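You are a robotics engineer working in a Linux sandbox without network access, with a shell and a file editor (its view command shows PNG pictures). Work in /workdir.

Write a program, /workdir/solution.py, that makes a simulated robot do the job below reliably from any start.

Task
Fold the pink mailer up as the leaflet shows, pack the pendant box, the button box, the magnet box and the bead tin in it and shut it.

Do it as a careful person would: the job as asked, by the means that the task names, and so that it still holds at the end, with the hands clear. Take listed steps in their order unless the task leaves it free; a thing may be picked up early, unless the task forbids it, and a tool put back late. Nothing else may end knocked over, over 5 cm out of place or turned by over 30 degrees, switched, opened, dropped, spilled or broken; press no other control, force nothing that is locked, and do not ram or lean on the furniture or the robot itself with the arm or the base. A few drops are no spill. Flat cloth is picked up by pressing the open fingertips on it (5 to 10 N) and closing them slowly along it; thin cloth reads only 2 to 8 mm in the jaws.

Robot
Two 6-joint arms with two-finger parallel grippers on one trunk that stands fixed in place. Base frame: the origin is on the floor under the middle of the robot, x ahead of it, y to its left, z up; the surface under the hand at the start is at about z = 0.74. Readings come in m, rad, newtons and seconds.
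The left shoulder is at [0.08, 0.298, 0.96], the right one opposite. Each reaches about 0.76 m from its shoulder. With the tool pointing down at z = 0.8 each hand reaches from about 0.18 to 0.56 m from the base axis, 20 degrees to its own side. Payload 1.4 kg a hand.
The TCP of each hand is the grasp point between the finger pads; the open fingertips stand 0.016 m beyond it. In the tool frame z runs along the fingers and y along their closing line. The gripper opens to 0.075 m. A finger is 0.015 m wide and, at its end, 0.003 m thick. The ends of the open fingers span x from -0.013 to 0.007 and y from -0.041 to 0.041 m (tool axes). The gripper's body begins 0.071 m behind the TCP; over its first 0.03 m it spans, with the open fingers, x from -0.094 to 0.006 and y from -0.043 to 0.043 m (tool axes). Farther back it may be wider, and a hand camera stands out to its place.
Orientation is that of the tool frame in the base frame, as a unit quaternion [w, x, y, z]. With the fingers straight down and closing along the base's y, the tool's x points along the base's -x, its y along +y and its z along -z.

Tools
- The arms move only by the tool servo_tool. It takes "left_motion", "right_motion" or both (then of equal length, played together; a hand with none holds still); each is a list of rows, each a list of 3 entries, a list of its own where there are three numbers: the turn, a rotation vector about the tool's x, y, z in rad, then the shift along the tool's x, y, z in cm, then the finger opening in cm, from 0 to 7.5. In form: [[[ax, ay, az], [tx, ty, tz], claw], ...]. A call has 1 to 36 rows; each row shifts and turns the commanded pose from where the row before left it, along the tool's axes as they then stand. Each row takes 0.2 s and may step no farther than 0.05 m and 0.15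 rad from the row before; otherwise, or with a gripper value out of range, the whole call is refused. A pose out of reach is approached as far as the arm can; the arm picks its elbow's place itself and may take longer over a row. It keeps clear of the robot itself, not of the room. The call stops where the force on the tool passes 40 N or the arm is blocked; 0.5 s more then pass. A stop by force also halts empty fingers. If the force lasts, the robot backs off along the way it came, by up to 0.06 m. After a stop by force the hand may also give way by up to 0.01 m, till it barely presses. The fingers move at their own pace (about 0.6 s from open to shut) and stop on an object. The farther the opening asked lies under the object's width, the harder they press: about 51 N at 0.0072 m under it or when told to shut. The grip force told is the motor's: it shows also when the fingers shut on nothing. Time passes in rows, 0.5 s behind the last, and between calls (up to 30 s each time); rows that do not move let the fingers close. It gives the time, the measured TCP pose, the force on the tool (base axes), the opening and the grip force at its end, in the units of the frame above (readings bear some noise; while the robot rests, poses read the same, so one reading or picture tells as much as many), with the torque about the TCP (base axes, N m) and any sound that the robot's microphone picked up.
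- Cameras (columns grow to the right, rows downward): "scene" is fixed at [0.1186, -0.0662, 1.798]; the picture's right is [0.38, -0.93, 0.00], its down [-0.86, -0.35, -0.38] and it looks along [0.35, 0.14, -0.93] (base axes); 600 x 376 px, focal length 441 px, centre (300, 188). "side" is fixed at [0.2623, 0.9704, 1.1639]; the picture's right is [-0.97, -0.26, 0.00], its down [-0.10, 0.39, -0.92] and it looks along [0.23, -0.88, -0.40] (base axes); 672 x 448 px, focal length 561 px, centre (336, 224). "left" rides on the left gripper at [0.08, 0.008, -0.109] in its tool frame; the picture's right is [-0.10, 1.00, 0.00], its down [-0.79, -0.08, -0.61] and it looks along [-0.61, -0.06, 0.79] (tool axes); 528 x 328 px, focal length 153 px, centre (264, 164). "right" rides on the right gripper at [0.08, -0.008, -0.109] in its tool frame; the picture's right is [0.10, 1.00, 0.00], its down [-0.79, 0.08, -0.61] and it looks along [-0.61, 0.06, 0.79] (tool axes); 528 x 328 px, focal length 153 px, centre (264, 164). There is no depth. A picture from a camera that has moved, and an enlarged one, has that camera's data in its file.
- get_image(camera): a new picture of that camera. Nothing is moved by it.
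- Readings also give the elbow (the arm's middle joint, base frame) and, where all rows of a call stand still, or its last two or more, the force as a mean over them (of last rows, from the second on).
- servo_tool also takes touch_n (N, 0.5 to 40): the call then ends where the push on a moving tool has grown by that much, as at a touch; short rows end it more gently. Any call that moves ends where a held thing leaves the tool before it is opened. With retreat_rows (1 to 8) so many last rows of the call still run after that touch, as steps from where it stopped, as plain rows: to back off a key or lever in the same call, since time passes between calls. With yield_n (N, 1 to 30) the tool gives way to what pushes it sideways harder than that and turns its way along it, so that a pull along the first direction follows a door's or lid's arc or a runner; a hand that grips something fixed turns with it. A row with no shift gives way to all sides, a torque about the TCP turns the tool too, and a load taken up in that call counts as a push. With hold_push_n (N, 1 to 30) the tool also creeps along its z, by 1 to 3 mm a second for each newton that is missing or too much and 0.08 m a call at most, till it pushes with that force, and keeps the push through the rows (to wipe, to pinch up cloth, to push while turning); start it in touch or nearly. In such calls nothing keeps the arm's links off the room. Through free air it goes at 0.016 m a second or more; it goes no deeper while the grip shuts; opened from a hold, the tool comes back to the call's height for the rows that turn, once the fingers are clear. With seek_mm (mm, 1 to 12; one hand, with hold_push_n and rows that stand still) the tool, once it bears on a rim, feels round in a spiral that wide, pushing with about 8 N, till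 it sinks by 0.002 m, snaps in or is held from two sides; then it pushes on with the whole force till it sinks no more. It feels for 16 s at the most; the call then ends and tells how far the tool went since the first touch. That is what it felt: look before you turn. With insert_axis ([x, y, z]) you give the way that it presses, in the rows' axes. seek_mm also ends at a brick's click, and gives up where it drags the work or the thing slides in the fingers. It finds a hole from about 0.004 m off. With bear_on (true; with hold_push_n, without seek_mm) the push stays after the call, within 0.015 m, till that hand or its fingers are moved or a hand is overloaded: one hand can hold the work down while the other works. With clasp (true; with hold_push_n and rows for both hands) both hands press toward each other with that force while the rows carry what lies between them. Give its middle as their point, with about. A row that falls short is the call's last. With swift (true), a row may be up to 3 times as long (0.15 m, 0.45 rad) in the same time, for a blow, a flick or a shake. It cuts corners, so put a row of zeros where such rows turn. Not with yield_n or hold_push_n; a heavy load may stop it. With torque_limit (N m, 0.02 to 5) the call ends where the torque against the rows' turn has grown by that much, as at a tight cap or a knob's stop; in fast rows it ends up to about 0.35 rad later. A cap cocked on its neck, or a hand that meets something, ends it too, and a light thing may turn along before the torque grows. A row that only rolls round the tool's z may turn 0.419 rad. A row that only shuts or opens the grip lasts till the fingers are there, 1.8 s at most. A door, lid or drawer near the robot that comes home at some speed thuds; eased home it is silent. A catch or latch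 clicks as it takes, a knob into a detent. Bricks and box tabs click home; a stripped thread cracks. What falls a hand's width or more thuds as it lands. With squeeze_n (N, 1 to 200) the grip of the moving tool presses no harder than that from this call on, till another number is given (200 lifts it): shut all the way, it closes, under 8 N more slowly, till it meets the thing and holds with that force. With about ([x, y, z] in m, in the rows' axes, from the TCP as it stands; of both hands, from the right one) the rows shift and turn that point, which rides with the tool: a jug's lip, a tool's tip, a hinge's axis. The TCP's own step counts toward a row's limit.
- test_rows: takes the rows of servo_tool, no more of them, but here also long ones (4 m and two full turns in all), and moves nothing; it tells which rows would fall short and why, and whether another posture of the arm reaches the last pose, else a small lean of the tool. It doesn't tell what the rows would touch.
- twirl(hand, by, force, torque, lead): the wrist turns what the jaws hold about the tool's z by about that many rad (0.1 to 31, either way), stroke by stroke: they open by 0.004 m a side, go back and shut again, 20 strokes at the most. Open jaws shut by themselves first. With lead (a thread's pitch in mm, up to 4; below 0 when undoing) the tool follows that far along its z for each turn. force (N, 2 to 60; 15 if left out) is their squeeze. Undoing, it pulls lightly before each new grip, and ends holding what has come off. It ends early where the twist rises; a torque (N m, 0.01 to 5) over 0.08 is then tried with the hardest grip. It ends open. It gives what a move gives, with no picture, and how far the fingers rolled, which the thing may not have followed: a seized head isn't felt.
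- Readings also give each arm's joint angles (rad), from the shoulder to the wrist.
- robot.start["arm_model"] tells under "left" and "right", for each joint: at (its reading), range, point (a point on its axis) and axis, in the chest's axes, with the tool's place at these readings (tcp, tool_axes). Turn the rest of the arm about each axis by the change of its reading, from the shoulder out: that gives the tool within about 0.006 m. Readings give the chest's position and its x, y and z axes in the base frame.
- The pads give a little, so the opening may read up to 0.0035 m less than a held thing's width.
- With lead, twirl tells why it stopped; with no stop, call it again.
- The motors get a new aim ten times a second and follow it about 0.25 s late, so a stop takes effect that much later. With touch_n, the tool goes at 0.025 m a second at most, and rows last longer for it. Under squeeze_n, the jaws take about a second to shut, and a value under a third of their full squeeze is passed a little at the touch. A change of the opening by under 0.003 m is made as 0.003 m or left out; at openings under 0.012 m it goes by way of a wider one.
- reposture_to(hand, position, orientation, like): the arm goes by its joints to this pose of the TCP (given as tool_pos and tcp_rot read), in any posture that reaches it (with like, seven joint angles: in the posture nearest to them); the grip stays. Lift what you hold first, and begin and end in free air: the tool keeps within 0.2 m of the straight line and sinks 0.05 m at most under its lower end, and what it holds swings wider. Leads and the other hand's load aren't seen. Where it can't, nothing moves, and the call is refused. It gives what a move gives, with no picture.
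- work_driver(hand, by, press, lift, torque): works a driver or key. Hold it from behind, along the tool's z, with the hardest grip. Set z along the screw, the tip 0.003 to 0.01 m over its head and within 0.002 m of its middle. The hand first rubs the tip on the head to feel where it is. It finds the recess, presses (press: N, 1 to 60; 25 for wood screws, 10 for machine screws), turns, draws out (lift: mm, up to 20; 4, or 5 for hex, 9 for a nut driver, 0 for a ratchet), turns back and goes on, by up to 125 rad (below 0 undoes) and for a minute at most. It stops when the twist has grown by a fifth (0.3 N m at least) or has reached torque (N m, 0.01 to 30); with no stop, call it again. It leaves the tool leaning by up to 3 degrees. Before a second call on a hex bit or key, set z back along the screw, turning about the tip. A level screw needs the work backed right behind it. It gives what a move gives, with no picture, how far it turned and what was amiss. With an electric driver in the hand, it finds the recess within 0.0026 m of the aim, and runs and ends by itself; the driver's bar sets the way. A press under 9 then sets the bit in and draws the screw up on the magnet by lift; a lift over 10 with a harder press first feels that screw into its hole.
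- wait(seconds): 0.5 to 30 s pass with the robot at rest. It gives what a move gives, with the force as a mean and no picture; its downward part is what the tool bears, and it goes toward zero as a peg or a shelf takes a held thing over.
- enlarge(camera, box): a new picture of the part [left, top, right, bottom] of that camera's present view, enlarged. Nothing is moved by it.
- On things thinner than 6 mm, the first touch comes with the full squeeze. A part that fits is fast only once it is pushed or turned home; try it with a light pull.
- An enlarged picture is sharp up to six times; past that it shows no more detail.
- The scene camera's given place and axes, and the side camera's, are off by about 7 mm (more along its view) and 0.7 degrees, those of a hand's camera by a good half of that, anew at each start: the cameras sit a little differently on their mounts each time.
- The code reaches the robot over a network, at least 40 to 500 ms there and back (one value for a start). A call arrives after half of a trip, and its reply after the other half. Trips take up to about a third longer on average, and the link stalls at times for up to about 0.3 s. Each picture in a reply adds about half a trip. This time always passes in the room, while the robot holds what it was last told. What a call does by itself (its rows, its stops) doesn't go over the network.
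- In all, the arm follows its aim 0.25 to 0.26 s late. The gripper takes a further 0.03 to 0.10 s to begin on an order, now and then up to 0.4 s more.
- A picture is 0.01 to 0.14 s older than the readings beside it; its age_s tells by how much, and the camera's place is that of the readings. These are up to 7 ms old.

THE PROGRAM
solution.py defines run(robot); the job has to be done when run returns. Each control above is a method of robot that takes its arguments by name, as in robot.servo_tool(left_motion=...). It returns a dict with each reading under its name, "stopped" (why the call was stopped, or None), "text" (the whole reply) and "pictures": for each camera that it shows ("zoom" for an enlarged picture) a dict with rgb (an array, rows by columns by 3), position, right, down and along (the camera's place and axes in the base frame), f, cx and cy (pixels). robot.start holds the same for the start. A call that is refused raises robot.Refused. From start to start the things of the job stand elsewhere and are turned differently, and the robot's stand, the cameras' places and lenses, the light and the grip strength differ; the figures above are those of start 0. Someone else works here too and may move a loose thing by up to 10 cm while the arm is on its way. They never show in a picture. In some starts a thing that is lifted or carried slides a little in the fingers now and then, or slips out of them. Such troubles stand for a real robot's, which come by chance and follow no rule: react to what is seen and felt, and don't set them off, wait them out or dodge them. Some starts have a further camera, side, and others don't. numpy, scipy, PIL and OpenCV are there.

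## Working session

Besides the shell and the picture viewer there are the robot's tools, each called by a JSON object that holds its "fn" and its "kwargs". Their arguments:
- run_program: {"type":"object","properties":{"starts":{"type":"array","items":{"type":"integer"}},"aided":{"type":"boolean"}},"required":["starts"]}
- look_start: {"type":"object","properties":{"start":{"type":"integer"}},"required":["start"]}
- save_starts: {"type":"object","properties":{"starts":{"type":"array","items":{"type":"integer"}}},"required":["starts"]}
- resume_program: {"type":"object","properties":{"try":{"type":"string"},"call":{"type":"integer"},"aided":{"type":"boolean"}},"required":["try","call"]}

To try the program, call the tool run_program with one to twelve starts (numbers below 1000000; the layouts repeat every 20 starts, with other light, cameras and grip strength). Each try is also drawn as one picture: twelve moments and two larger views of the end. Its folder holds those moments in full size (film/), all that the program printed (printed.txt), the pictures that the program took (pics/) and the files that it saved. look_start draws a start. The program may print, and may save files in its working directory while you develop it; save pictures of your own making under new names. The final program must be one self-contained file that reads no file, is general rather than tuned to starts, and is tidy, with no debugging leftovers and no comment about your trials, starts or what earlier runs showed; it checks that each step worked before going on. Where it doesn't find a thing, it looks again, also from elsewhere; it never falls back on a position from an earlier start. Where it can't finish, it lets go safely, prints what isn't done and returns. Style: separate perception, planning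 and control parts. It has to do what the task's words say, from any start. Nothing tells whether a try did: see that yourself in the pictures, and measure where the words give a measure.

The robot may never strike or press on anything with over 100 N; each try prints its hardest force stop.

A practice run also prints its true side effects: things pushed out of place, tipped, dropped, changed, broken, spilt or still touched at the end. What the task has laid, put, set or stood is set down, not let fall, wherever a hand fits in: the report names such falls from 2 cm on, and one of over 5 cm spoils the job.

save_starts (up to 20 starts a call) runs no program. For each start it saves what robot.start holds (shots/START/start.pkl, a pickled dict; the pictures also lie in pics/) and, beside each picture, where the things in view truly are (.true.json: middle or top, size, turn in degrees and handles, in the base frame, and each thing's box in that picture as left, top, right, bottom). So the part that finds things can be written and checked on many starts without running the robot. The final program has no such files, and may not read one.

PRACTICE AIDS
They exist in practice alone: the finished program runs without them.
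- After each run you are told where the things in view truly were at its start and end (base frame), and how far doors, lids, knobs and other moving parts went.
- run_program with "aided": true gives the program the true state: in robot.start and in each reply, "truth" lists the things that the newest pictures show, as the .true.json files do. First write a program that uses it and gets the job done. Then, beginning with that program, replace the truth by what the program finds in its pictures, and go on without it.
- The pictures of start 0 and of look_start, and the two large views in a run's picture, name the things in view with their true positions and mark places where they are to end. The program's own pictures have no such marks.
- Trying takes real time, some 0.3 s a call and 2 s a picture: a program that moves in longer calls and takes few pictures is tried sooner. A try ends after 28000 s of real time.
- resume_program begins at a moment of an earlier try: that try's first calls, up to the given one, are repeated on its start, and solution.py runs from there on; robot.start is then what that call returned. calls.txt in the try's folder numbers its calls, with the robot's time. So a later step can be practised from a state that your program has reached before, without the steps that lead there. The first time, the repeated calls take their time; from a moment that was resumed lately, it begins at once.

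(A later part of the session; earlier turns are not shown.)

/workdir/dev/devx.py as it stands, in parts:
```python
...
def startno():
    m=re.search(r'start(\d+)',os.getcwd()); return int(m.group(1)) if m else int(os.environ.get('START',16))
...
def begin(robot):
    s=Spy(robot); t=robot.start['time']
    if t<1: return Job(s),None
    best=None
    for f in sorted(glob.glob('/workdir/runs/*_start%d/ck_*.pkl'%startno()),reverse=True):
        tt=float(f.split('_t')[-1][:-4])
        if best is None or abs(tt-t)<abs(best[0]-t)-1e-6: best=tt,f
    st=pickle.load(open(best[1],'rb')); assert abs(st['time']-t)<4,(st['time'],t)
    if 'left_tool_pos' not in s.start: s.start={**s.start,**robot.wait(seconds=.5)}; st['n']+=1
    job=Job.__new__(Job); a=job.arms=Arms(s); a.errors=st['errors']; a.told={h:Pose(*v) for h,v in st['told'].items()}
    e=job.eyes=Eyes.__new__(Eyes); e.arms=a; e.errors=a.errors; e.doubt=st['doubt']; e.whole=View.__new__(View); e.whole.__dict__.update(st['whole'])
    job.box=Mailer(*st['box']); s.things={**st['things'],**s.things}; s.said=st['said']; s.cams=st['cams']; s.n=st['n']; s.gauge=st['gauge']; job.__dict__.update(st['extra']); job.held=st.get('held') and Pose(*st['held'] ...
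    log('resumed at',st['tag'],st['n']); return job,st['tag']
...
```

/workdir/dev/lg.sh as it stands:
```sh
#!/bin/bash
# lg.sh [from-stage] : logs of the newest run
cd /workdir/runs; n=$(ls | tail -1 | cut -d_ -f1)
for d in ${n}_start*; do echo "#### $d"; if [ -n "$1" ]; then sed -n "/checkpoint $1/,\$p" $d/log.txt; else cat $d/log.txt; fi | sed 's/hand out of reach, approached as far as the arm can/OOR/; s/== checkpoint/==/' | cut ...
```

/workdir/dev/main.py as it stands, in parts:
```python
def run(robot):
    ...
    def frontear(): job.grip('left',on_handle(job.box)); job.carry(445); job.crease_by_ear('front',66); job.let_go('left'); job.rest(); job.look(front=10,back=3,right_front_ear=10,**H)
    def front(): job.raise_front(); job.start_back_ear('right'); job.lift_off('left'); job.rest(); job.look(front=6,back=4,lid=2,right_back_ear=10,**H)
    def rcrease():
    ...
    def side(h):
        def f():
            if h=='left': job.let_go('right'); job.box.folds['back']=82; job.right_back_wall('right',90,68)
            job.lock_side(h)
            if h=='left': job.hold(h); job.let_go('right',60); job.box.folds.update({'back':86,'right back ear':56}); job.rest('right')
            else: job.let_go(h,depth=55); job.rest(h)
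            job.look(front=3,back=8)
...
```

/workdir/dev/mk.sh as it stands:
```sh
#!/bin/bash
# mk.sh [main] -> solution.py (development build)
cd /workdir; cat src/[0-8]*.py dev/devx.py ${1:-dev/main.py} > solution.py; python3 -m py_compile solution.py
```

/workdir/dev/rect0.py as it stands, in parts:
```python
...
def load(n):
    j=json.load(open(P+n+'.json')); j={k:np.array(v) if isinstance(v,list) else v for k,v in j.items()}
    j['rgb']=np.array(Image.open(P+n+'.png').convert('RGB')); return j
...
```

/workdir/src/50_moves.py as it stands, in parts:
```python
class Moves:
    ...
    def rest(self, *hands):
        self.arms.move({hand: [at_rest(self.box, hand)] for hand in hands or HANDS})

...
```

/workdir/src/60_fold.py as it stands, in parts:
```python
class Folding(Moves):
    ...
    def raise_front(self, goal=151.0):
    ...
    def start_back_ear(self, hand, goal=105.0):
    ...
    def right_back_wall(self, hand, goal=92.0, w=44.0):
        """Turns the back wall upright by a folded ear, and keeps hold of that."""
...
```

```bash
cd /workdir && python3 - <<'E'
import re
p='dev/main.py'; s=open(p).read()
s=s.replace("def front(): job.raise_front(); job.start_back_ear('right');","def front(): job.raise_front(); job.rest('right'); job.start_back_ear('right');")
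s=s.replace("job.right_back_wall('right',90,68)","job.right_back_wall('right',88,68)")
open(p,'w').write(s)
E
dev/mk.sh && time python3 dev/dry.py 335 0 -90 front2,lears,lside,llock,rears,rside,rlock; cat runs/050_start16/calls.txt | tail -3; dev/lg.sh lears | head -70
```

```text
== front2 t163
  !pin:918 l LLW 4 tool@10/11
  !pin:919 l LIW -3 f+@4/4
  !push_round:1083 r RLW 4 tool@9/9
== lears t202
  !grip:925 r FW -6 f+@1/1; r RFE -5 f+@1/1
  !push_round:1083 l LLW 4 tool@9/9
  !fold_ear:1106 l LBE -1 f+@18/18
  !push_round:1083 l LFE 4 tool@6/8
  !push_round:1083 l FW 3 f-@11/11
  !push_round:1085 l TF 4 j4@1/1
  !grip:924 l L 3 f-@12/12
== lside t257
  !hold:1121 r FW -6 f+@2/2; r RFE -5 f+@2/2
  !grip:925 l LIW -2 f+@1/1
  !against_hold:1133 l LFE 4 f+@8/9; l LBE -1 f+@8/9; l LLW 3 f+@8/9
  !against_hold:1133 l TF 3 f-@2/7; l LBE -4 f+@6/7; l L 3 f-@7/7; l LFE -4 f+@7/7
== llock t285
  !let_go:930 l L 4 f-@1/1; l LFE 4 f-@1/1; l LBE 4 f-@1/1; l LLW 3 f+@1/1; l LIW -0 f-@1/1
  !grip:924 r L 3 f+@16/16
  !grip:925 r RLW 3 f+@1/1
  !lock_side:1194 l LOW 1 f+@1/1; r RBE -2 f-@1/1
  !lock_side:1197 l LFE -4 f-@5/5; l LBE -4 f-@5/5; l LOW -4 tool@4/5; l LWT -2 tool@2/5; l LIW -8 f-@5/5; l FW 4 tool@5/5
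== rears t307
  !fold_ear:1106 l LFE -2 f+@2/9; l LBE -2 f-@2/9; l LOW -5 f+@2/9; l LIW -5 f-@2/9; r RBE -1 f-@9/9
  !push_round:1083 r RFE 3 tool@6/8
  !push_round:1083 r FW 3 f+@11/11
  !push_round:1085 r TF 2 j4@1/1
== rside t334
  !hold:1121 l LFE -2 f+@2/2; l LBE -2 f+@2/2; l LOW -5 f+@2/2; l LIW -5 f-@2/2
  !grip:925 r RIW -2 f-@1/1
  !against_hold:1133 l LFE -7 f+@14/14; l LOW -9 f+@14/14
  !against_hold:1133 l LIW -9 f+@6/9; r RFE 4 f-@8/9; r RBE -1 f-@8/9; r RLW 3 f-@8/9
  !against_hold:1133 r TF 3 f+@2/7; r RBE -4 f-@7/7; r L 3 f+@7/7; r RFE -4 f-@7/7
== rlock t361
  !lock_side:1194 l LFE -2 f+@2/2; l LBE -2 f-@2/2; l LOW -4 f+@2/2; l LIW -6 f-@2/2; r RFE 4 f-@2/2; r RBE 4 f-@2/2; r ROW 1 f-@2/2; r RIW 1 f+@2/2
  !lock_side:1197 r RFE -4 f+@5/5; r RBE -3 f+@5/5; r ROW -4 tool@4/5; r RWT -2 tool@2/5; r RIW -8 f+@5/5; r FW 4 tool@5/5
  !lock_side:1201 r L 5 f+@2/3; r RLW 5 f-@2/3
time 465
181 340.0 s servo_tool
182 341.9 s servo_tool
183 344.0 s servo_tool
#### 050_start16
== lears call 128 t230
130 t237 gripped |r 61,-52,45 lag 1,-1,0 F 1,-2,-1 w2 |box 2,0,2 -0 t0 | RFE=-2 FW=87 RO=0 RT=1
132 t243 pushed to 105 |l -75,17,20 lag 2,1,2 F -1,2,-2 |box 2,-4,2 -0 t0 | LBE=96 LFE=-8
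134 t247 dwelt |l -76,18,21 lag 2,0,1 F -1,0,-1 |r 62,-55,45 lag 0,1,0 F 1,0,2 w2 |box 2,-3,1 -0 t0 | BW=81
137 t256 pushed to 150 |l -50,35,23 lag 2,3,-1 F -1,-1,1 |box 2,-1,2 -0 t0 | LBE=143 BW=71
140 t263 dwelt |l -52,31,16 lag 2,1,0 F -1,0,0 |r 62,-54,45 lag 0,0,0 F -1,1,1 w2 |box 3,-1,2 -0 t0 | LBE=139
143 t271 pushed to 150 |l -52,-33,23 lag 2,-5,-1 F 0,1,1 |box 4,3,2 -1 t0 | LFE=160 LBE=81
146 t278 dwelt |l -51,-31,21 lag 0,-4,-3 F -1,0,1 |r 62,-51,45 lag 0,-2,0 F 1,0,2 w2 |box 4,2,2 -1 t0 | LFE=156
   see 151 (448,-1,-90.0) sc 0.74 miss [ 0.8 -0.1] 0.0 BW=72/72 LFE=92/91 LBE=82/81 LT=7/1 LI=29/39 RBE=0/-8 RT=7/1 RI=34/39
153 t289 gripped |l -79,36,63 lag -1,0,-4 F 1,0,1 | LBE=90 LFE=91
157 t295 upright |l -79,19,52 lag -3,-3,-8 F 1,-2,6 |r 59,-51,45 lag 1,-4,0 F 0,0,0 w2 |box 0,3,2 +0 t0 | BW=93
   see 163 (451,0,-89.6) sc 0.71 miss [ 0.5 -0.8] -0.3 BW=87/87 LBE=88/81 LT=7/1 LI=29/39 RBE=0/-8 RT=7/1 RI=34/39
== lside call 163 t300
166 t309 gripped |l -206,-12,33 lag -1,0,-2 F 0,0,0 w2 | LI=37 LT=-1 BW=86
168 t316 outer creased |l -92,-11,136 lag 5,1,-4 F -2,-1,0 w2 |r 60,-55,46 lag -2,2,0 F 2,0,0 w2 |box 1,-2,2 -0 t0 | LI=25 LO=75 LBE=86
171 t322 let go |l -174,-23,191 lag 1,-2,-1 F 1,0,-2 w36 |box 1,-2,2 -0 t1 | LI=33 BW=83
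173 t326 scoop |l -123,-12,41 lag -1,1,-3 F -1,0,2 w62 |r 60,-54,45 lag -3,2,1 F 1,-1,1 w2 |box 2,-2,2 -0 t0 | LT=2 LO=78 LI=45
174 t329 scooped |l -79,4,62 lag 6,0,1 F -3,-1,0 w68 |r 58,-52,46 lag -9,2,3 F 2,0,-1 w2 |box 1,2,3 -1 t1 | LI=77 LT=10 LO=90 LBE=90 BW=81
   [176] stopped in row 3 (left hand): the held thing left the tool; the commanded pose is now the measured one
177 t334 rolled |l -71,17,28 lag -4,-3,-3 F 1,0,2 w16 |r 61,-52,45 lag -2,-3,1 F -1,2,0 w2 |box 4,2,2 -1 t0 | LI=123 LT=50
== llock call 177 t334
178 t336 closed |l -75,16,22 lag -4,-3,-4 F 1,-1,1 w13 |r 61,-54,46 lag -2,-3,0 F -1,1,0 w2 |box 2,0,2 -1 t0 | LI=121 LT=56
179 t338 press 16 0 |l -77,12,11 lag -14,-18,-18 F -2,-4,28 w13 |box 3,1,2 -1 t0 | LI=106 LT=70
180 t339 press 16 2.0 |l -76,13,12 lag -17,-18,-18 F -4,-6,28 w13 |box 3,1,2 -1 t0 | 
181 t340 press 16 4 |l -76,13,12 lag -18,-17,-17 F -3,-5,28 w13 |box 3,1,2 -1 t0 | 
   [182] stopped in row 2 (left hand): the held thing left the tool; the commanded pose is now the measured one
   [183] stopped in row 6 (left hand): the force on the tool passed its limit at 44 N (the readings are from after the stop); the commanded pose is now the measured one
FAILURE Failure('a move was stopped: stopped in row 6 (left hand): the force on the tool passed its limit at 44 N (the readings are from after the stop); the commanded pose is now the measured one') [
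#### 050_start8
== lears call 129 t233
131 t239 gripped |r 61,-52,46 lag 1,-1,-1 F 1,-1,0 w2 |box 2,1,2 -0 t0 | RFE=-5 FW=87 RO=0 RT=1
133 t245 pushed to 105 |l -76,18,19 lag 3,-1,2 F -2,0,0 |box 1,-6,1 +1 t0 | LBE=94 LFE=-11
134 t248 dwelt |l -76,18,19 lag 3,-1,2 F -1,0,0 |r 62,-57,46 lag 0,2,-1 F 1,-2,2 w2 |box 2,-5,1 +1 t0 | 
137 t258 pushed to 150 |l -49,35,21 lag 1,3,1 F -2,0,2 |box 3,0,2 -0 t0 | LBE=143 BW=72
139 t263 dwelt |l -52,32,17 lag 1,3,0 F -1,0,0 |r 62,-53,46 lag 0,-1,-1 F 0,0,1 w2 |box 3,0,2 -0 t0 | LBE=138
142 t271 pushed to 150 |l -50,-36,25 lag 0,-6,-1 F -1,1,1 |box 4,3,2 -0 t0 | LFE=165 LBE=79
145 t278 dwelt |l -51,-34,25 lag -2,-4,-2 F -1,1,0 |r 62,-52,46 lag 0,-3,-1 F 1,-1,1 w2 |box 4,3,2 -0 t0 | LFE=161
   see 150 (449,1,-88.8) sc 0.69 miss [1.3 0.3] -0.3 FW=77/87 BW=73/73 LFE=92/94 LBE=83/79 LT=7/-0 LI=37/43 RFE=0/-5 RBE=0/-9 RT=7/1 RI=38/43
152 t288 gripped |l -77,32,60 lag -3,2,-1 F 0,-3,2 | LBE=89 LFE=94
156 t294 upright |l -79,17,50 lag -7,1,0 F 3,-1,3 |r 60,-52,46 lag 1,-3,-1 F -1,1,0 w2 | BW=92
   see 162 (450,2,-88.6) sc 0.64 miss [1.1 0.5] -0.5 FW=77/87 BW=88/87 LBE=88/79 LT=7/-0 LI=37/43 RFE=0/-5 RBE=0/-9 RT=7/1 RI=38/43
== lside call 162 t300
165 t308 gripped |l -199,-11,37 lag -3,-1,0 F 0,0,0 | LI=44 BW=86
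167 t315 outer creased |l -94,-12,133 lag 7,2,-1 F -3,-1,1 |r 60,-54,46 lag -2,-1,0 F 2,-1,1 w2 |box 1,-1,2 -1 t1 | LI=29 LO=72 LBE=86
170 t320 let go |l -170,-26,186 lag -1,0,1 F 1,-1,-1 w36 |box 0,-2,2 +0 t0 | LI=37 BW=82
172 t324 scoop |l -120,-11,41 lag -4,1,-3 F -2,1,-1 w62 |r 60,-54,46 lag -3,0,0 F 0,0,1 w2 |box 1,-2,1 +0 t0 | LT=3 LO=77 LI=56
173 t327 scooped |l -79,4,60 lag 5,1,4 F -4,-2,1 w68 |r 57,-52,46 lag -8,-1,3 F 1,1,1 w2 |box -1,3,2 -1 t0 | LI=81 LT=8 LO=90 LBE=91 BW=80
   [174] stopped in row 6 (left hand): the held thing left the tool; the commanded pose is now the measured one
   [176] stopped in row 3 (left hand): the held thing left the tool; the commanded pose is now the measured one
177 t333 rolled |l -71,16,27 lag -4,-2,-2 F 2,-1,0 w14 |r 62,-52,46 lag -1,-5,0 F 0,3,1 w2 |box 4,3,2 -1 t0 | LI=122 LFE=90 LT=51
== llock call 177 t333
   [178] stopped in row 1 (left hand): the held thing left the tool; the commanded pose is now the measured one
179 t336 closed |l -74,16,20 lag -6,-3,-2 F 0,-1,0 w12 |r 61,-52,46 lag -1,-5,0 F 0,0,0 w2 |box 3,2,2 -1 t0 | LT=56
180 t338 press 16 0 |l -77,12,12 lag -15,-18,-18 F 0,-4,29 w12 |box 3,1,2 -1 t0 | LI=108 LT=70
181 t339 press 16 2.0 |l -77,12,11 lag -16,-17,-17 F -2,-5,29 w12 |box 3,1,2 -1 t0 | 
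182 t340 press 16 4 |l -78,13,11 lag -17,-17,-16 F -3,-7,29 w13 |box 3,2,2 -1 t0 | 
183 t342 press 22 0 |l -78,11,9 lag -18,-23,-20 F 1,-4,34 w11 |box 3,2,2 -1 t0 | 
185 t345 eased |l -76,14,21 lag -4,-1,1 F 1,0,-1 w16 |box 2,2,2 -1 t0 | LI=113 LT=64
186 t346 closed |l -76,14,19 lag -4,-1,-1 F 1,0,2 w13 |r 62,-53,46 lag -1,-5,0 F -1,0,1 w2 |box 2,1,1 -1 t0 | LI=116
187 t348 press 21 0 |l -79,9,8 lag -16,-21,-19 F 0,-3,31 w12 |box 2,1,2 -1 t0 | LI=102 LT=77
188 t350 press 21 3.0 |l -81,9,8 lag -16,-19,-18 F -3,-6,30 w13 |box 2,1,2 -1 t0 | 
   [189] heard: click
189 t351 press 21 6 |l -82,8,8 lag -17,-17,-17 F -4,-6,33 w14 |box 2,1,2 -1 t0 | LI=100 LT=80
   [190] stopped in row 3 (left hand): the force on the tool passed its limit at 41 N (the readings are from after the stop); the commanded pose is now the measured one
FAILURE Failure('a move was stopped: stopped in row 3 (left hand): the force on the tool passed its limit at 41 N (the readings are from after the stop); the commanded pose is now the measured one') [
real	0m4.660s
user	0m4.686s
sys	0m0.139s
```

View /workdir/start0/pics/000_scene.png

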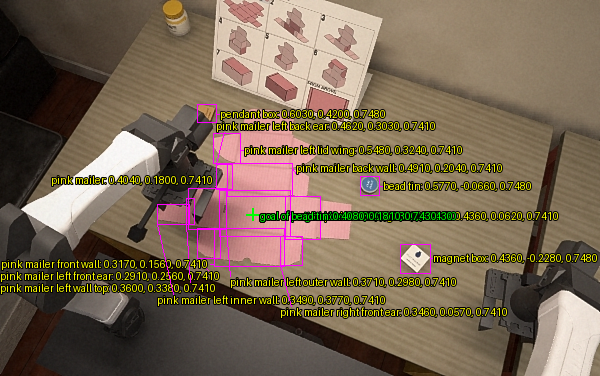

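```bash
cd /workdir && ls runs/050_start16/ck* runs/050_start8/ck* | grep front2; cat dev/stop
```

```text
runs/050_start16/ck_113_front2_t200.90.pkl
runs/050_start8/ck_114_front2_t203.70.pkl
end
```

{"fn": "resume_program", "kwargs": {"try": "050_start16", "call": 113, "aided": true}}

```text
start 16: the program ran to its end; ended at 343 s after 73 calls; force stops 0; side effects: order box back is still touched; picture: runs/051_start16/film.png
truly, at the start (base frame, m): pink mailer middle [0.384, 0.004, 0.741], turned -94.0 degrees; pendant box middle [0.564, 0.199, 0.748], turned 64.0 degrees; pink mailer inside top [0.388, 0.003, 0.743], turned -94.0 degrees; button box middle [0.535, 0.317, 0.748], turned 130.0 degrees; magnet box middle [0.49, -0.245, 0.748], turned 169.0 degrees; bead tin middle [0.35, -0.351, 0.748], turned 58.0 degrees; pink mailer left inner wall middle [0.396, 0.208, 0.741], turned to 0.0 degrees (shut 90.0, open 0.0); pink mailer left wall top middle [0.394, 0.167, 0.741], turned to 0.0 degrees (shut 90.0, open 0.0); pink mailer right inner wall middle [0.371, -0.201, 0.741], turned to 0.0 degrees (shut 90.0, open 0.0); pink mailer left front ear middle [0.302, 0.112, 0.741], turned to -0.0 degrees (shut 90.0, open 0.0); pink mailer left outer wall middle [0.391, 0.125, 0.741], turned to -0.0 degrees (shut 90.0, open 0.0); pink mailer right wall top middle [0.374, -0.16, 0.741], turned to 0.0 degrees (shut 90.0, open 0.0)
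truly, at the end (base frame, m): pink mailer middle [0.401, -0.134, 0.755], turned -78.0 degrees; pendant box middle [0.564, 0.199, 0.748], turned 64.0 degrees; pink mailer inside top [0.405, -0.133, 0.756], turned -78.0 degrees; button box middle [0.535, 0.317, 0.748], turned 130.0 degrees; magnet box middle [0.517, -0.291, 0.748], turned -142.0 degrees; bead tin middle [0.35, -0.351, 0.748], turned 58.0 degrees; pink mailer back wall middle [0.473, -0.119, 0.772], turned to 66.5 degrees (shut 90.0, open 0.0); pink mailer left back ear middle [0.453, -0.018, 0.769], turned to -7.9 degrees (shut 90.0, open 0.0); pink mailer lid middle [0.527, -0.107, 0.841], turned to 0.4 degrees (shut 90.0, open 0.0); pink mailer left lid wing middle [0.505, -0.009, 0.841], turned to 0.5 degrees (shut 90.0, open 0.0); pink mailer left inner wall middle [0.366, 0.06, 0.778], turned to 38.4 degrees (shut 90.0, open 0.0); pink mailer left wall top middle [0.367, 0.027, 0.755], turned to -0.3 degrees (shut 90.0, open 0.0); pink mailer left outer wall middle [0.376, -0.014, 0.755], turned to -0.0 degrees (shut 90.0, open 0.0); pink mailer right back ear middle [0.495, -0.219, 0.769], turned to -6.0 degrees (shut 90.0, open 0.0); pink mailer tuck flap middle [0.577, -0.097, 0.908], turned to 0.7 degrees (shut 90.0, open 0.0); pink mailer right lid wing middle [0.547, -0.206, 0.84], turned to -0.9 degrees (shut 90.0, open 0.0)
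truly, parts that move: pink mailer left inner wall turns from 90 (shut) to 0 (open) degrees: 0 at the start, 0 to 79.1 on the way, 38.4 at the end; pink mailer left wall top turns from 90 (shut) to 0 (open) degrees: 0 at the start, -0.4 to 13.3 on the way, -0.3 at the end; pink mailer right inner wall turns from 90 (shut) to 0 (open) degrees: 0 at the start, 0 to 76 on the way, 40 at the end; pink mailer left front ear turns from 90 (shut) to 0 (open) degrees: -0 at the start, -0 to 1.4 on the way, 1.2 at the end; pink mailer left outer wall turns from 90 (shut) to 0 (open) degrees: -0 at the start, -0.3 to 5.9 on the way, -0 at the end; pink mailer right wall top turns from 90 (shut) to 0 (open) degrees: 0 at the start, 0 to 13.7 on the way, 0.4 at the end; pink mailer right outer wall turns from 90 (shut) to 0 (open) degrees: -0 at the start, -0.9 to 8.3 on the way, 0 at the end; pink mailer right front ear turns from 90 (shut) to 0 (open) degrees: -0 at the start, -1 to 43.7 on the way, 22.4 at the end
```

```bash
cd /workdir && dev/lg.sh
```

```text
#### 051_start16
resumed at lears 112
== lears call 112 t202
114 t207 gripped |r 63,-50,43 lag -1,-3,1 F 0,1,-1 |box 2,1,1 -0 t0 | RFE=22 FW=32 RBE=-8 RI=40 LI=39
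116 t213 pushed to 105 |l -72,20,23 lag 0,-3,-1 F -1,2,-1 |box 33,-33,1 +17 t0 | LT=-0
119 t218 dwelt |l -77,18,19 lag 0,-3,-2 F 0,0,1 |r 63,-53,43 lag -1,-3,1 F 0,1,-1 |box 34,-34,1 +18 t0 | 
122 t228 pushed to 150 |l -49,42,26 lag 1,-4,-3 F -1,-2,0 |box 132,-39,1 +9 t0 | BW=82 LFE=1
125 t235 dwelt |l -52,29,15 lag 0,-2,-1 F 1,1,0 |r 63,-53,44 lag -1,-3,1 F 0,0,0 |box 132,-39,1 +9 t0 | 
128 t242 pushed to 150 |l -48,-35,24 lag -2,-5,-2 F -1,0,0 |box 137,-44,1 +12 t0 | 
130 t248 dwelt |l -52,-33,22 lag -2,-3,-3 F 1,0,1 |r 63,-53,44 lag -1,-3,1 F 0,-1,0 |box 137,-44,2 +12 t0 | LI=34
   see 135 (456,1,-90.4) sc 0.02 miss [136.5 -52.7] 12.3 FW=84/31 BW=76/82 LFE=89/1 LBE=90/-9 LT=17/-0 LI=10/34 RFE=0/22 RBE=0/-8 RI=0/40
137 t259 gripped |l -79,34,59 lag -1,-2,0 F 0,-1,0 |box 137,-53,1 +12 t0 | 
139 t262 upright |l -80,17,50 lag -1,-1,1 F 1,0,-2 |r 63,-63,44 lag -1,-3,1 F 0,0,0 |box 137,-53,1 +12 t0 | 
   see 145 (457,0,-90.1) sc 0.02 miss [135.7 -54.5] 12.1 FW=84/31 BW=87/82 LFE=89/1 LBE=90/-9 LT=17/-0 LI=10/34 RFE=0/22 RBE=0/-8 RI=0/40
== lside call 145 t267
148 t276 gripped |l -208,-10,25 lag -3,-2,-1 F 0,1,0 |box 136,-57,1 +12 t0 | BW=79
150 t284 outer creased |l -86,-8,132 lag -1,-2,0 F -1,0,0 |r 59,-53,46 lag -2,-2,0 F 0,1,0 |box 136,-57,1 +12 t0 | 
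153 t289 let go |l -172,-21,187 lag 0,-3,0 F 0,-1,-1 w36 |box 136,-57,1 +12 t0 | 
155 t293 scoop |l -123,-9,38 lag -1,-2,0 F 0,1,0 w62 |r 58,-53,46 lag -1,-2,0 F -1,3,-1 |box 136,-57,1 +12 t0 | 
156 t296 scooped |l -72,6,63 lag -1,-2,0 F 0,-1,0 w68 |r 50,-49,50 lag -2,-3,-1 F 1,-1,1 |box 136,-57,1 +12 t0 | 
158 t300 rolled |l -80,16,26 lag -1,-2,-1 F 0,-1,1 w16 |r 63,-53,47 lag 0,-4,-1 F 0,-1,0 |box 140,-59,1 +12 t0 | 
== llock call 158 t300
162 t308 gripped |r 81,29,57 lag -1,-3,-1 F -1,1,0 |box 139,-55,20 +12 t20 | BW=68 LID=0 LBE=-8 RBE=-6
164 t311 upright |r 80,20,52 lag -1,-3,0 F -1,1,-1 |l -80,16,26 lag -1,-2,-1 F 0,0,1 w16 |box 140,-56,17 +12 t18 | 
165 t312 closed |l -79,15,19 lag -1,-2,-1 F -1,-1,1 w12 |r 80,20,52 lag -1,-3,0 F -1,0,-1 |box 140,-56,17 +12 t18 | 
166 t314 press 15 0 |l -84,8,4 lag -6,-13,-9 F -1,-2,13 w12 |box 140,-56,17 +12 t17 | 
167 t315 press 15 2.0 |l -84,8,4 lag -7,-13,-9 F -1,-3,12 w12 |box 140,-56,17 +12 t17 | 
168 t316 press 15 4 |l -85,9,4 lag -8,-13,-9 F 0,-3,10 w12 |box 140,-56,17 +12 t17 | 
169 t317 press 18 0 |l -85,8,3 lag -7,-17,-11 F 0,-1,16 w12 |box 140,-56,17 +12 t17 | 
171 t320 eased |l -80,15,22 lag 0,-2,0 F 0,0,-1 w16 |box 140,-56,17 +12 t17 | 
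172 t322 closed |l -79,15,20 lag -1,-2,-2 F -1,0,0 w12 |r 80,20,52 lag -1,-3,0 F 0,0,-1 |box 140,-56,17 +12 t17 | 
173 t324 press 19 0 |l -83,8,2 lag -10,-18,-12 F 0,-3,19 w12 |box 140,-56,17 +12 t17 | 
174 t325 press 19 3.0 |l -83,8,3 lag -11,-17,-12 F 0,-3,15 w12 |box 140,-56,17 +12 t17 | 
175 t326 press 19 6 |l -84,8,3 lag -13,-16,-11 F 1,-3,18 w12 |box 140,-56,16 +12 t16 | LI=38
176 t328 press 22 0 |l -83,7,2 lag -12,-21,-15 F 1,-2,19 w12 |box 140,-56,16 +12 t16 | 
178 t331 eased |l -80,15,21 lag 0,-2,1 F 0,0,-1 w16 |box 140,-56,16 +12 t16 | 
179 t333 closed |l -79,16,20 lag 0,-3,-2 F 0,-1,1 w12 |r 80,20,52 lag -1,-3,0 F 0,1,0 |box 140,-56,16 +12 t16 | 
180 t335 press 22 0 |l -84,8,2 lag -11,-22,-14 F -1,-2,20 w12 |box 140,-56,16 +12 t16 | 
181 t336 press 22 4.0 |l -85,8,2 lag -13,-20,-14 F 0,-3,18 w12 |box 140,-56,16 +12 t16 | 
182 t337 press 22 8 |l -85,8,3 lag -15,-19,-13 F 1,-4,17 w12 |box 141,-55,15 +12 t15 | BW=66
183 t339 press 25 0 |l -84,8,2 lag -13,-25,-17 F 1,-3,20 w12 |box 141,-55,15 +12 t15 | 
185 t343 eased |l -79,16,22 lag -1,-3,0 F -1,0,-1 w16 |box 141,-55,15 +12 t15 | 
FAILURE Failure('the tab of the left wall did not click home') [('stages', 1388), ('f', 1441), ('lock_side', 1206)]
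```

View /workdir/runs/051_start16/film.png

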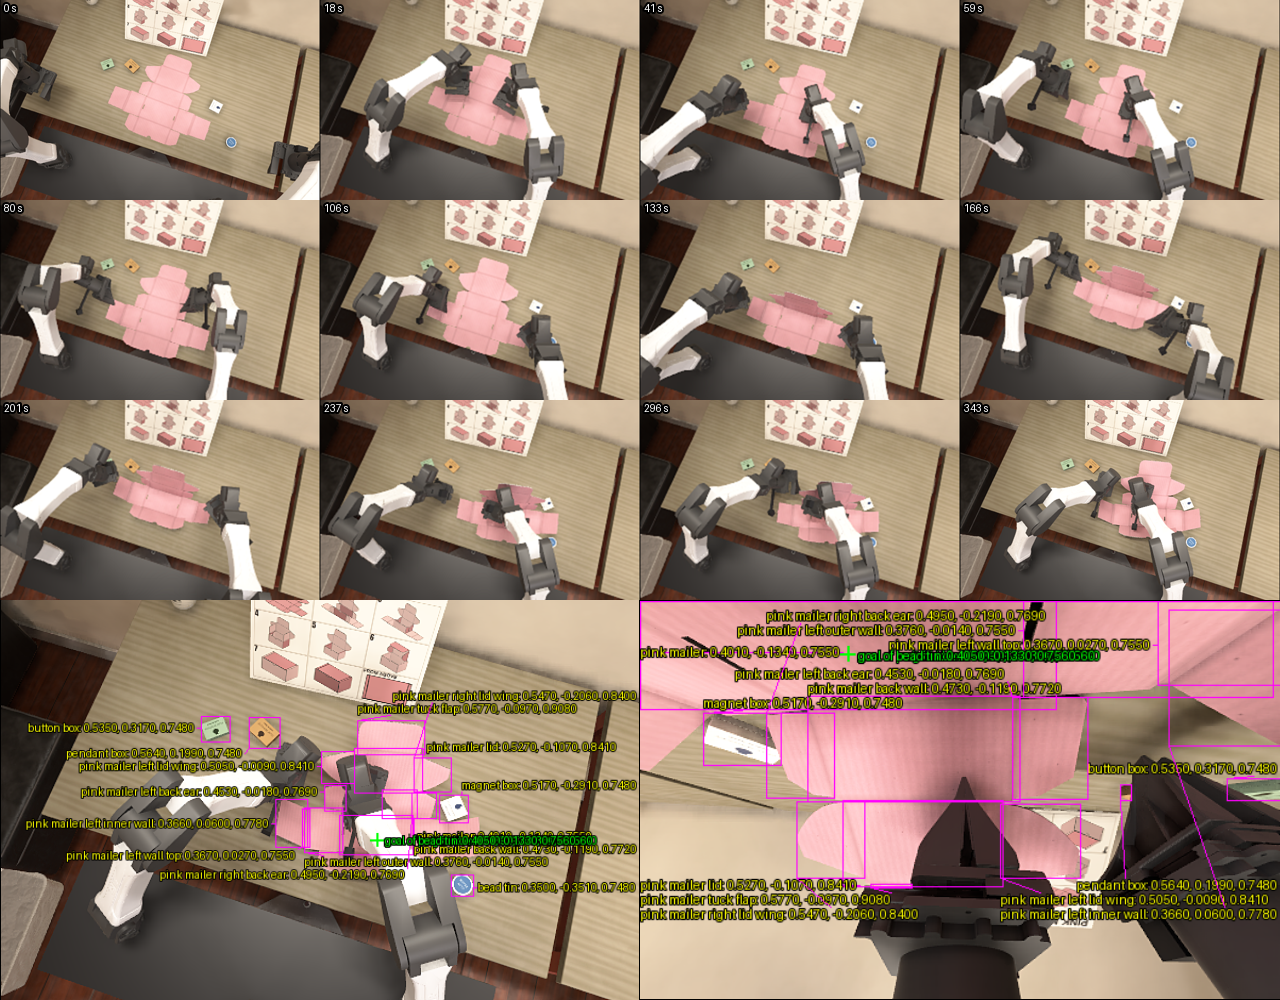

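```bash
cd /workdir && python3 - <<'E'
p='dev/devx.py'; s=open(p).read()
a=s.index("    best=None\n    for f in sorted(glob"); b=s.index("    if 'left_tool_pos' not in s.start")
s=s[:a]+"""    run,tag=open('/workdir/dev/from').read().split()
    st=pickle.load(open(glob.glob('/workdir/runs/%s_start%d/ck_*_%s_t*.pkl'%(run,startno(),tag))[0],'rb')); assert abs(st['time']-t)<8,(st['time'],t)
"""+s[b:]
open(p,'w').write(s)
E
echo "050 front2" > dev/from; dev/mk.sh
```

```text
(no output)
```

{"fn": "resume_program", "kwargs": {"try": "050_start16", "call": 113, "aided": true}}

```text
start 16: the program ran to its end; ended at 392 s after 98 calls; force stops 0; side effects: order box right back ear is still touched; order box left inner is still touched; picture: runs/052_start16/film.png
truly, at the start (base frame, m): pink mailer middle [0.384, 0.004, 0.741], turned -94.0 degrees; pendant box middle [0.564, 0.199, 0.748], turned 64.0 degrees; pink mailer inside top [0.388, 0.003, 0.743], turned -94.0 degrees; button box middle [0.535, 0.317, 0.748], turned 130.0 degrees; magnet box middle [0.49, -0.245, 0.748], turned 169.0 degrees; bead tin middle [0.35, -0.351, 0.748], turned 58.0 degrees; pink mailer left inner wall middle [0.396, 0.208, 0.741], turned to 0.0 degrees (shut 90.0, open 0.0); pink mailer left wall top middle [0.394, 0.167, 0.741], turned to 0.0 degrees (shut 90.0, open 0.0); pink mailer right inner wall middle [0.371, -0.201, 0.741], turned to 0.0 degrees (shut 90.0, open 0.0); pink mailer left front ear middle [0.302, 0.112, 0.741], turned to -0.0 degrees (shut 90.0, open 0.0); pink mailer left outer wall middle [0.391, 0.125, 0.741], turned to -0.0 degrees (shut 90.0, open 0.0); pink mailer right wall top middle [0.374, -0.16, 0.741], turned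 to 0.0 degrees (shut 90.0, open 0.0)
truly, at the end (base frame, m): pink mailer middle [0.454, 0.003, 0.742], turned -91.0 degrees; pendant box middle [0.564, 0.199, 0.748], turned 64.0 degrees; pink mailer inside top [0.458, 0.003, 0.743], turned -91.0 degrees; button box middle [0.535, 0.317, 0.748], turned 130.0 degrees; magnet box middle [0.51, -0.248, 0.748], turned 168.0 degrees; bead tin middle [0.35, -0.351, 0.748], turned 58.0 degrees; pink mailer left outer wall middle [0.456, 0.087, 0.78], turned to 89.9 degrees (shut 90.0, open 0.0); pink mailer left inner wall middle [0.456, 0.078, 0.784], turned to 112.1 degrees (shut 90.0, open 0.0); pink mailer left front ear middle [0.425, 0.084, 0.78], turned to 89.5 degrees (shut 90.0, open 0.0); pink mailer right back ear middle [0.485, -0.078, 0.781], turned to 87.9 degrees (shut 90.0, open 0.0); pink mailer left back ear middle [0.489, 0.083, 0.781], turned to 89.5 degrees (shut 90.0, open 0.0); pink mailer left wall top middle [0.456, 0.083, 0.82], turned to 64.8 degrees (shut 90.0, open 0.0); pink mailer right front ear middle [0.396, -0.098, 0.778], turned to -4.8 degrees (shut 90.0, open 0.0); pink mailer right outer wall middle [0.451, -0.119, 0.742], turned to 0.5 degrees (shut 90.0, open 0.0); pink mailer right lid wing middle [0.517, -0.099, 0.866], turned to -0.8 degrees (shut 90.0, open 0.0); pink mailer front wall middle [0.4, 0.005, 0.78], turned to 86.5 degrees (shut 90.0, open 0.0)
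truly, parts that move: pink mailer left inner wall turns from 90 (shut) to 0 (open) degrees: 0 at the start, 0 to 132.9 on the way, 112.1 at the end; pink mailer left wall top turns from 90 (shut) to 0 (open) degrees: 0 at the start, -1 to 70.8 on the way, 64.8 at the end; pink mailer right inner wall turns from 90 (shut) to 0 (open) degrees: 0 at the start, 0 to 40 on the way, 39.5 at the end; pink mailer left front ear turns from 90 (shut) to 0 (open) degrees: -0 at the start, -27.8 to 164 on the way, 89.5 at the end; pink mailer left outer wall turns from 90 (shut) to 0 (open) degrees: -0 at the start, -0.1 to 90.5 on the way, 89.9 at the end; pink mailer right wall top turns from 90 (shut) to 0 (open) degrees: 0 at the start, 0 to 1.1 on the way, 1 at the end; pink mailer left lid wing turns from 90 (shut) to 0 (open) degrees: 1 at the start, 0.9 to 1 on the way, 0.9 at the end; pink mailer right lid wing turns from 90 (shut) to 0 (open) degrees: -1 at the start, -1 to -0.8 on the way, -0.8 at the end
```

```bash
cd /workdir && dev/lg.sh
```

```text
#### 052_start16
resumed at front2 113
== front2 call 113 t202
115 t208 pin |l -146,-1,1 lag -23,3,-24 F -1,2,23 |box 2,0,1 +0 t0 | RI=40
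117 t213 front 70 |r -49,-70,57 lag 1,8,4 F 0,-2,-3 |box 2,1,2 +0 t0 | FW=68
118 t215 front 132 |r -45,-15,52 lag 2,8,1 F 1,-4,2 |box 2,1,4 +0 t2 | LT=2 FW=126 RFE=9
119 t216 front |r -42,-2,39 lag 4,5,-9 F 1,-11,16 |box 2,3,1 +0 t0 | FW=140 LFE=-5 RFE=-2
122 t223 dwelt |r -43,3,33 lag -1,7,-4 F 0,-7,9 |l -146,0,0 lag -24,2,-24 F -2,1,22 |box 2,4,1 +1 t0 | FW=149 LFE=-28 RFE=-28
126 t234 pushed to 105 |r 74,17,21 lag -2,1,2 F 0,1,0 |box 2,4,1 +1 t0 | RBE=99 RO=0 RFE=-5 RT=1 LFE=-11 BW=82
128 t238 dwelt |r 76,18,20 lag -2,1,1 F 1,0,1 |l -146,0,1 lag -24,3,-24 F -1,1,22 |box 2,4,1 +1 t0 | 
   see 134 (447,1,-89.0) sc 0.67 miss [1.6 1. ] 0.1 FW=78/87 BW=82/82 LFE=0/-11 LBE=0/-12 LO=3/-0 LT=7/1 LI=29/39 RFE=0/-5 RBE=55/55 RT=7/1 RI=34/40
== lears call 134 t245
136 t252 gripped |r 61,-54,46 lag 1,1,-1 F 0,0,1 w2 |box 2,-1,2 +0 t0 | FW=88 RBE=55
138 t258 pushed to 105 |l -76,18,23 lag 3,0,0 F 0,2,-1 |box 2,-2,2 +0 t0 | LBE=95 BW=80
140 t262 dwelt |l -75,19,21 lag 2,0,0 F -1,0,0 |r 61,-53,46 lag 1,1,-1 F 0,0,1 w2 |box 2,-2,1 +0 t0 | 
143 t271 pushed to 150 |l -48,35,23 lag 1,4,0 F -2,-3,2 |box 2,-1,2 -1 t0 | LBE=144 BW=71
146 t278 dwelt |l -52,31,17 lag 1,3,0 F 0,-1,2 |r 61,-53,46 lag 1,1,-1 F 0,1,1 w2 |box 2,-1,1 -1 t0 | LBE=140
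149 t286 pushed to 150 |l -52,-35,27 lag 2,-6,-3 F 0,4,1 |box 4,3,1 -1 t0 | LFE=163 LBE=81
152 t293 dwelt |l -51,-35,24 lag 0,-5,-3 F -1,1,1 |r 62,-51,46 lag 0,-1,-1 F 1,1,1 w2 |box 4,3,1 -1 t0 | 
   see 157 (449,-0,-89.7) sc 0.76 miss [0.9 0.6] -0.2 FW=78/87 BW=72/72 LFE=96/96 LBE=83/81 LT=7/1 LI=29/39 RFE=0/-5 RT=7/1 RI=34/40
159 t304 gripped |l -79,36,61 lag -1,0,-2 F 0,-2,1 | LBE=89 LFE=96
162 t307 upright |l -79,17,51 lag -2,-1,-4 F 0,-1,5 |r 60,-52,46 lag 1,-2,-1 F 0,0,1 w2 | BW=92
   see 168 (449,1,-89.3) sc 0.73 miss [1.5 0.7] -0.7 FW=78/87 BW=87/87 LBE=90/81 LT=7/1 LI=29/39 RFE=0/-5 RT=7/1 RI=34/40
== lside call 168 t313
171 t322 gripped |l -205,-12,33 lag -2,0,-2 F -2,0,0 w2 |box 1,0,2 -1 t0 | LI=37 LT=-1 BW=87
173 t329 outer creased |l -93,-12,134 lag 7,2,-2 F -2,-1,0 w2 |r 61,-54,46 lag -3,1,0 F 2,-2,-1 w2 |box 2,-1,2 -1 t0 | LI=28 LO=72 LBE=86
176 t334 let go |l -171,-28,187 lag 0,2,-1 F 1,-1,-1 w36 |box 1,-2,2 -1 t0 | LI=33 BW=84
178 t338 scoop |l -123,-13,40 lag -1,2,-2 F -2,-3,2 w62 |r 60,-54,46 lag -3,1,1 F 1,-1,2 w2 |box 1,-1,1 -1 t0 | LT=3 LO=77 LI=48
179 t341 scooped |l -79,5,62 lag 5,0,2 F -2,2,0 w68 |r 58,-52,47 lag -9,1,3 F 4,0,-1 w2 |box 1,3,2 -2 t0 | LI=78 LT=10 LO=90 LBE=92
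   [180] stopped in row 6 (left hand): the held thing left the tool; the commanded pose is now the measured one
   [182] stopped in row 3 (left hand): the held thing left the tool; the commanded pose is now the measured one
183 t348 rolled |l -72,15,28 lag -4,-2,-3 F 1,-2,2 w14 |r 61,-53,46 lag -2,-4,0 F -1,2,2 w2 |box 3,2,2 -2 t0 | LI=123 LBE=90 LFE=90 LT=51 BW=82
== llock call 183 t348
187 t357 gripped |r 79,24,56 lag 1,2,0 F -1,1,0 |box 1,5,2 +0 t0 | RBE=90
190 t361 upright |r 79,23,53 lag 4,-7,-6 F -1,1,7 |l -74,15,28 lag -2,-2,-3 F 1,0,1 w14 |box 1,5,2 +0 t1 | LT=52 BW=83
191 t362 closed |l -76,17,22 lag -4,-4,-4 F 0,-1,3 w11 |r 80,23,53 lag 3,-7,-6 F 0,1,5 |box 1,5,1 -1 t0 | LI=121 LT=57
192 t364 press 15 0 |l -78,14,12 lag -12,-19,-17 F -1,-5,28 w11 |box 1,5,1 -1 t0 | LI=109 LT=69
193 t365 press 15 2.0 |l -78,14,12 lag -14,-18,-16 F -2,-4,28 w11 |box 1,5,1 -1 t0 | 
194 t366 press 15 4 |l -79,14,12 lag -15,-17,-17 F -4,-4,27 w12 |box 1,5,1 -1 t0 | 
195 t367 press 18 0 |l -80,12,9 lag -13,-20,-17 F -2,-2,29 w11 |box 1,5,1 -1 t0 | 
197 t370 eased |l -77,15,22 lag -2,-2,0 F 1,1,0 w16 |box 1,5,2 -1 t0 | LI=114 LT=64
198 t371 closed |l -77,16,20 lag -3,-3,-2 F 0,0,2 w12 |r 80,22,53 lag 2,-7,-6 F 0,1,4 |box 1,6,2 -2 t0 | LI=116
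199 t373 press 19 0 |l -80,10,9 lag -14,-20,-18 F -2,-4,30 w12 |box 1,6,1 -2 t0 | LI=108 RBE=88 LT=70
200 t375 press 19 3.0 |l -80,11,9 lag -15,-19,-17 F -2,-4,29 w12 |box 1,6,1 -2 t0 | 
201 t376 press 19 6 |l -80,11,9 lag -17,-18,-17 F -3,-4,30 w14 |box 1,6,1 -2 t0 | 
202 t377 press 22 0 |l -80,11,8 lag -16,-24,-20 F 0,-5,34 w11 |box 1,6,1 -2 t0 | 
204 t381 eased |l -77,14,21 lag -3,-1,1 F 1,1,-1 w16 |box 1,6,2 -2 t0 | LI=112 LT=64
205 t382 closed |l -77,14,19 lag -3,-1,-1 F -1,-1,4 w12 |r 81,22,53 lag 2,-7,-6 F 0,0,4 |box 1,7,1 -2 t0 | LI=114
206 t384 press 22 0 |l -80,8,8 lag -15,-22,-20 F -2,-4,32 w12 |box 1,7,1 -2 t0 | LI=107 LT=71
207 t386 press 22 4.0 |l -81,8,8 lag -17,-19,-18 F -3,-5,34 w13 |box 1,7,1 -2 t0 | LT=69
208 t387 press 22 8 |l -81,8,8 lag -18,-17,-17 F -2,-5,32 w14 |box 1,7,1 -2 t0 | LI=109
209 t388 press 25 0 |l -81,9,8 lag -17,-25,-22 F 2,-3,37 w12 |box 1,7,1 -2 t0 | LI=107 LT=71
211 t392 eased |l -77,15,21 lag -3,-2,1 F 2,1,-1 w16 |box 1,7,2 -2 t0 | LI=112 LT=65
FAILURE Failure('the tab of the left wall did not click home') [('stages', 1385), ('f', 1438), ('lock_side', 1206)]
```

```bash
cd /workdir && for r in 037 038 039 040 041 042 043; do for d in runs/${r}_start*; do echo "## $d"; grep -E "squeez|closed|press|click|eased|rolled|drag|pinch" $d/log.txt | cut -c1-170 | tail -14; done; done
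```

```text
## runs/037_start16
139 t270 outer creased |l -96,-10,134 lag 10,-1,-2 F -2,-1,2 w2 |r 60,-55,45 lag -3,3,2 F 3,-2,0 w2 |box 1,-3,2 -0 t0 | LT=7 LO=70
148 t289 squeeze 8 |l -80,-7,46 lag 1,0,1 F -3,-1,0 w13 |box -7,-6,7 +1 t2 | LT=49
151 t294 squeeze 13 |l -77,0,25 lag -3,-7,21 F 0,-1,5 w9 |box 2,-5,2 -0 t0 | LT=60
154 t298 squeeze 18 |l -77,4,11 lag -2,-11,35 F 0,-4,16 w9 |box 2,-5,2 -1 t0 | LT=61
## runs/038_start16
150 t290 closed |l -75,24,31 lag 3,0,1 F -1,0,1 w11 |box 0,2,3 -1 t1 | LI=122 LT=55
169 t313 squeeze |l -78,12,14 lag -27,-60,-31 F 1,6,24 w9 |box 2,2,2 -1 t1 | LT=71
171 t317 eased |l -79,20,26 lag 0,2,1 F -1,-1,0 w9 |box -1,0,3 -0 t1 | 
## runs/039_start16
160 t302 closed |l -79,14,33 lag -1,0,-1 F -1,-1,1 w13 |r 111,25,149 lag 1,1,0 F 0,-1,0 |box -2,1,1 -1 t0 | LI=122 LT=54
   [165] heard: click
177 t320 squeeze |l -80,20,17 lag 0,-6,-12 F -4,-8,31 w9 |r 111,26,149 lag 1,0,0 F 1,-1,0 |box 0,4,2 -2 t0 | 
179 t322 eased |l -78,20,24 lag -1,-6,-3 F 0,1,1 w9 |r 110,26,149 lag 1,0,0 F 0,0,1 |box -1,3,2 -2 t0 | 
## runs/040_start16
139 t269 outer creased |l -96,-10,134 lag 10,0,-2 F -1,0,2 w2 |r 61,-55,45 lag -3,3,2 F 2,-1,0 w2 |box 1,-4,2 -0 t0 | LT=6 LO=71
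147 t286 rolled |l -74,13,34 lag -2,2,1 F 0,-2,1 w16 |r 61,-47,45 lag -2,-5,1 F 0,1,-1 w2 |box 2,8,3 -2 t1 | LI=126 LFE=90 LT=44 FW=86
152 t293 squeezed |l -77,13,33 lag -3,1,-1 F 0,0,0 w13 |box 0,9,1 -1 t0 | LI=124 LT=51 LID=0
157 t299 eased |l -81,12,31 lag 1,2,3 F 0,1,-1 w16 |box -6,8,8 -0 t4 | LT=57
158 t301 squeezed |l -80,11,30 lag 1,3,2 F -1,-2,-1 w9 |box -2,7,8 -0 t4 | LI=121 LT=59
163 t308 eased |l -80,13,33 lag 0,1,1 F 1,1,-2 w16 |box -5,10,8 +1 t4 | LT=54
164 t310 squeezed |l -80,11,31 lag 0,3,1 F 1,1,-1 w11 |box -3,9,7 +1 t4 | LI=121 LT=56
169 t318 eased |l -79,11,32 lag 0,3,2 F 1,0,0 w14 |box -5,10,7 +1 t4 | LT=53
## runs/041_start16
157 t302 eased |l -81,14,32 lag 1,0,2 F 0,1,-1 w16 |box -6,15,10 -3 t3 | LI=116 LT=58
158 t304 closed |l -81,14,30 lag 2,0,0 F -1,-1,-1 w10 |box -3,18,10 -0 t1 | LI=120 LT=60
159 t306 press 20 0 |l -84,7,14 lag -12,-20,-14 F -1,-1,16 w13 |box -5,15,2 -1 t1 | FW=82
160 t308 press 20 3.5 |l -85,5,14 lag -12,-17,-13 F -1,-1,14 w13 |box -5,15,3 -1 t1 | 
161 t309 press 20 7 |l -86,5,14 lag -13,-16,-12 F -2,-2,15 w12 |box -5,15,3 -1 t1 | LT=61
163 t313 press 25 0 |l -86,1,11 lag -14,-22,-16 F 2,-1,24 w11 |box -4,14,5 -2 t4 | 
165 t316 eased |l -82,9,29 lag 2,5,5 F 0,-1,-2 w16 |box -7,15,10 -2 t3 | LI=117 LT=57
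166 t318 closed |l -83,8,26 lag 3,6,4 F -1,-1,-1 w12 |box -6,17,7 -0 t2 | LI=119
167 t320 press 24 0 |l -86,2,11 lag -13,-21,-15 F -1,-3,26 w12 |box -7,14,2 -0 t1 | 
168 t321 press 24 4.5 |l -88,1,12 lag -13,-18,-14 F -2,-2,24 w13 |box -7,14,2 -0 t1 | LT=60
169 t323 press 24 9 |l -88,2,12 lag -14,-16,-13 F -3,-2,25 w14 |box -7,14,2 -0 t1 | LT=62
171 t327 press 29 0 |l -89,-8,5 lag -14,-19,-14 F 2,-4,26 w12 |box -4,11,8 -3 t6 | LI=116 FW=79
173 t331 eased |l -85,5,26 lag 5,9,8 F 0,0,-3 w16 |box -8,13,8 -3 t3 | LT=58
FAILURE the tab of the left wall did not click home
## runs/042_start16
## runs/043_start16
152 t294 press 16 2.0 |l -79,15,12 lag -14,-21,-18 F -1,-4,28 w12 |box 3,1,2 -1 t1 | 
153 t295 press 16 4 |l -80,15,12 lag -14,-20,-17 F 0,-3,29 w12 |box 3,1,2 -1 t1 | LT=93
154 t296 press 22 0 |l -79,12,8 lag -16,-26,-20 F 1,-1,27 w12 |box 3,1,2 -1 t1 | LI=87
156 t299 eased |l -79,12,20 lag -1,1,2 F 0,0,-2 w16 |box 2,1,2 -1 t0 | 
191 t372 creased |r 153,-25,77 lag -5,-2,0 F 2,0,0 w50 |box -8,3,2 -0 t0 | RI=15 RT=59 RFE=94 RO=12
201 t392 outer creased |r 97,-14,134 lag -11,3,-2 F 2,0,1 w2 |l -77,11,38 lag 4,1,1 F -1,-2,0 w9 |box -1,0,2 -2 t0 | RI=3 RT=33 RO=66
209 t408 rolled |r 68,19,32 lag 8,-5,-7 F 4,-5,10 w20 |l -82,12,37 lag 4,2,2 F 0,2,-4 w9 |box -6,3,2 +0 t0 | RI=76 RT=90 RFE=89
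210 t409 closed |r 70,19,31 lag 9,-6,-13 F 4,-8,25 w20 |l -80,11,37 lag 4,2,2 F 0,3,-4 w9 |box -4,3,2 +0 t0 | RI=77
211 t411 press 16 0 |r 69,21,32 lag 0,0,0 F 4,-6,14 w18 |box -5,4,2 +1 t0 | RI=87 RT=82
   [212] heard: click / stopped in row 2 (right hand): the held thing left the tool; the commanded pose is now the measured one
213 t415 press 16 2.0 |r 81,9,10 lag 13,-13,-16 F 0,-4,28 w13 |box -2,2,2 +0 t0 | RI=90 RT=91
214 t416 press 16 4 |r 80,10,11 lag 15,-14,-16 F 3,-5,26 w13 |box -2,3,2 +0 t0 | 
215 t418 press 22 0 |r 80,8,7 lag 17,-19,-19 F 0,-2,28 w11 |box -3,3,2 +0 t0 | RI=88
217 t421 eased |r 79,10,20 lag 1,3,2 F 0,-1,0 w16 |box -1,2,2 +0 t0 | 
```

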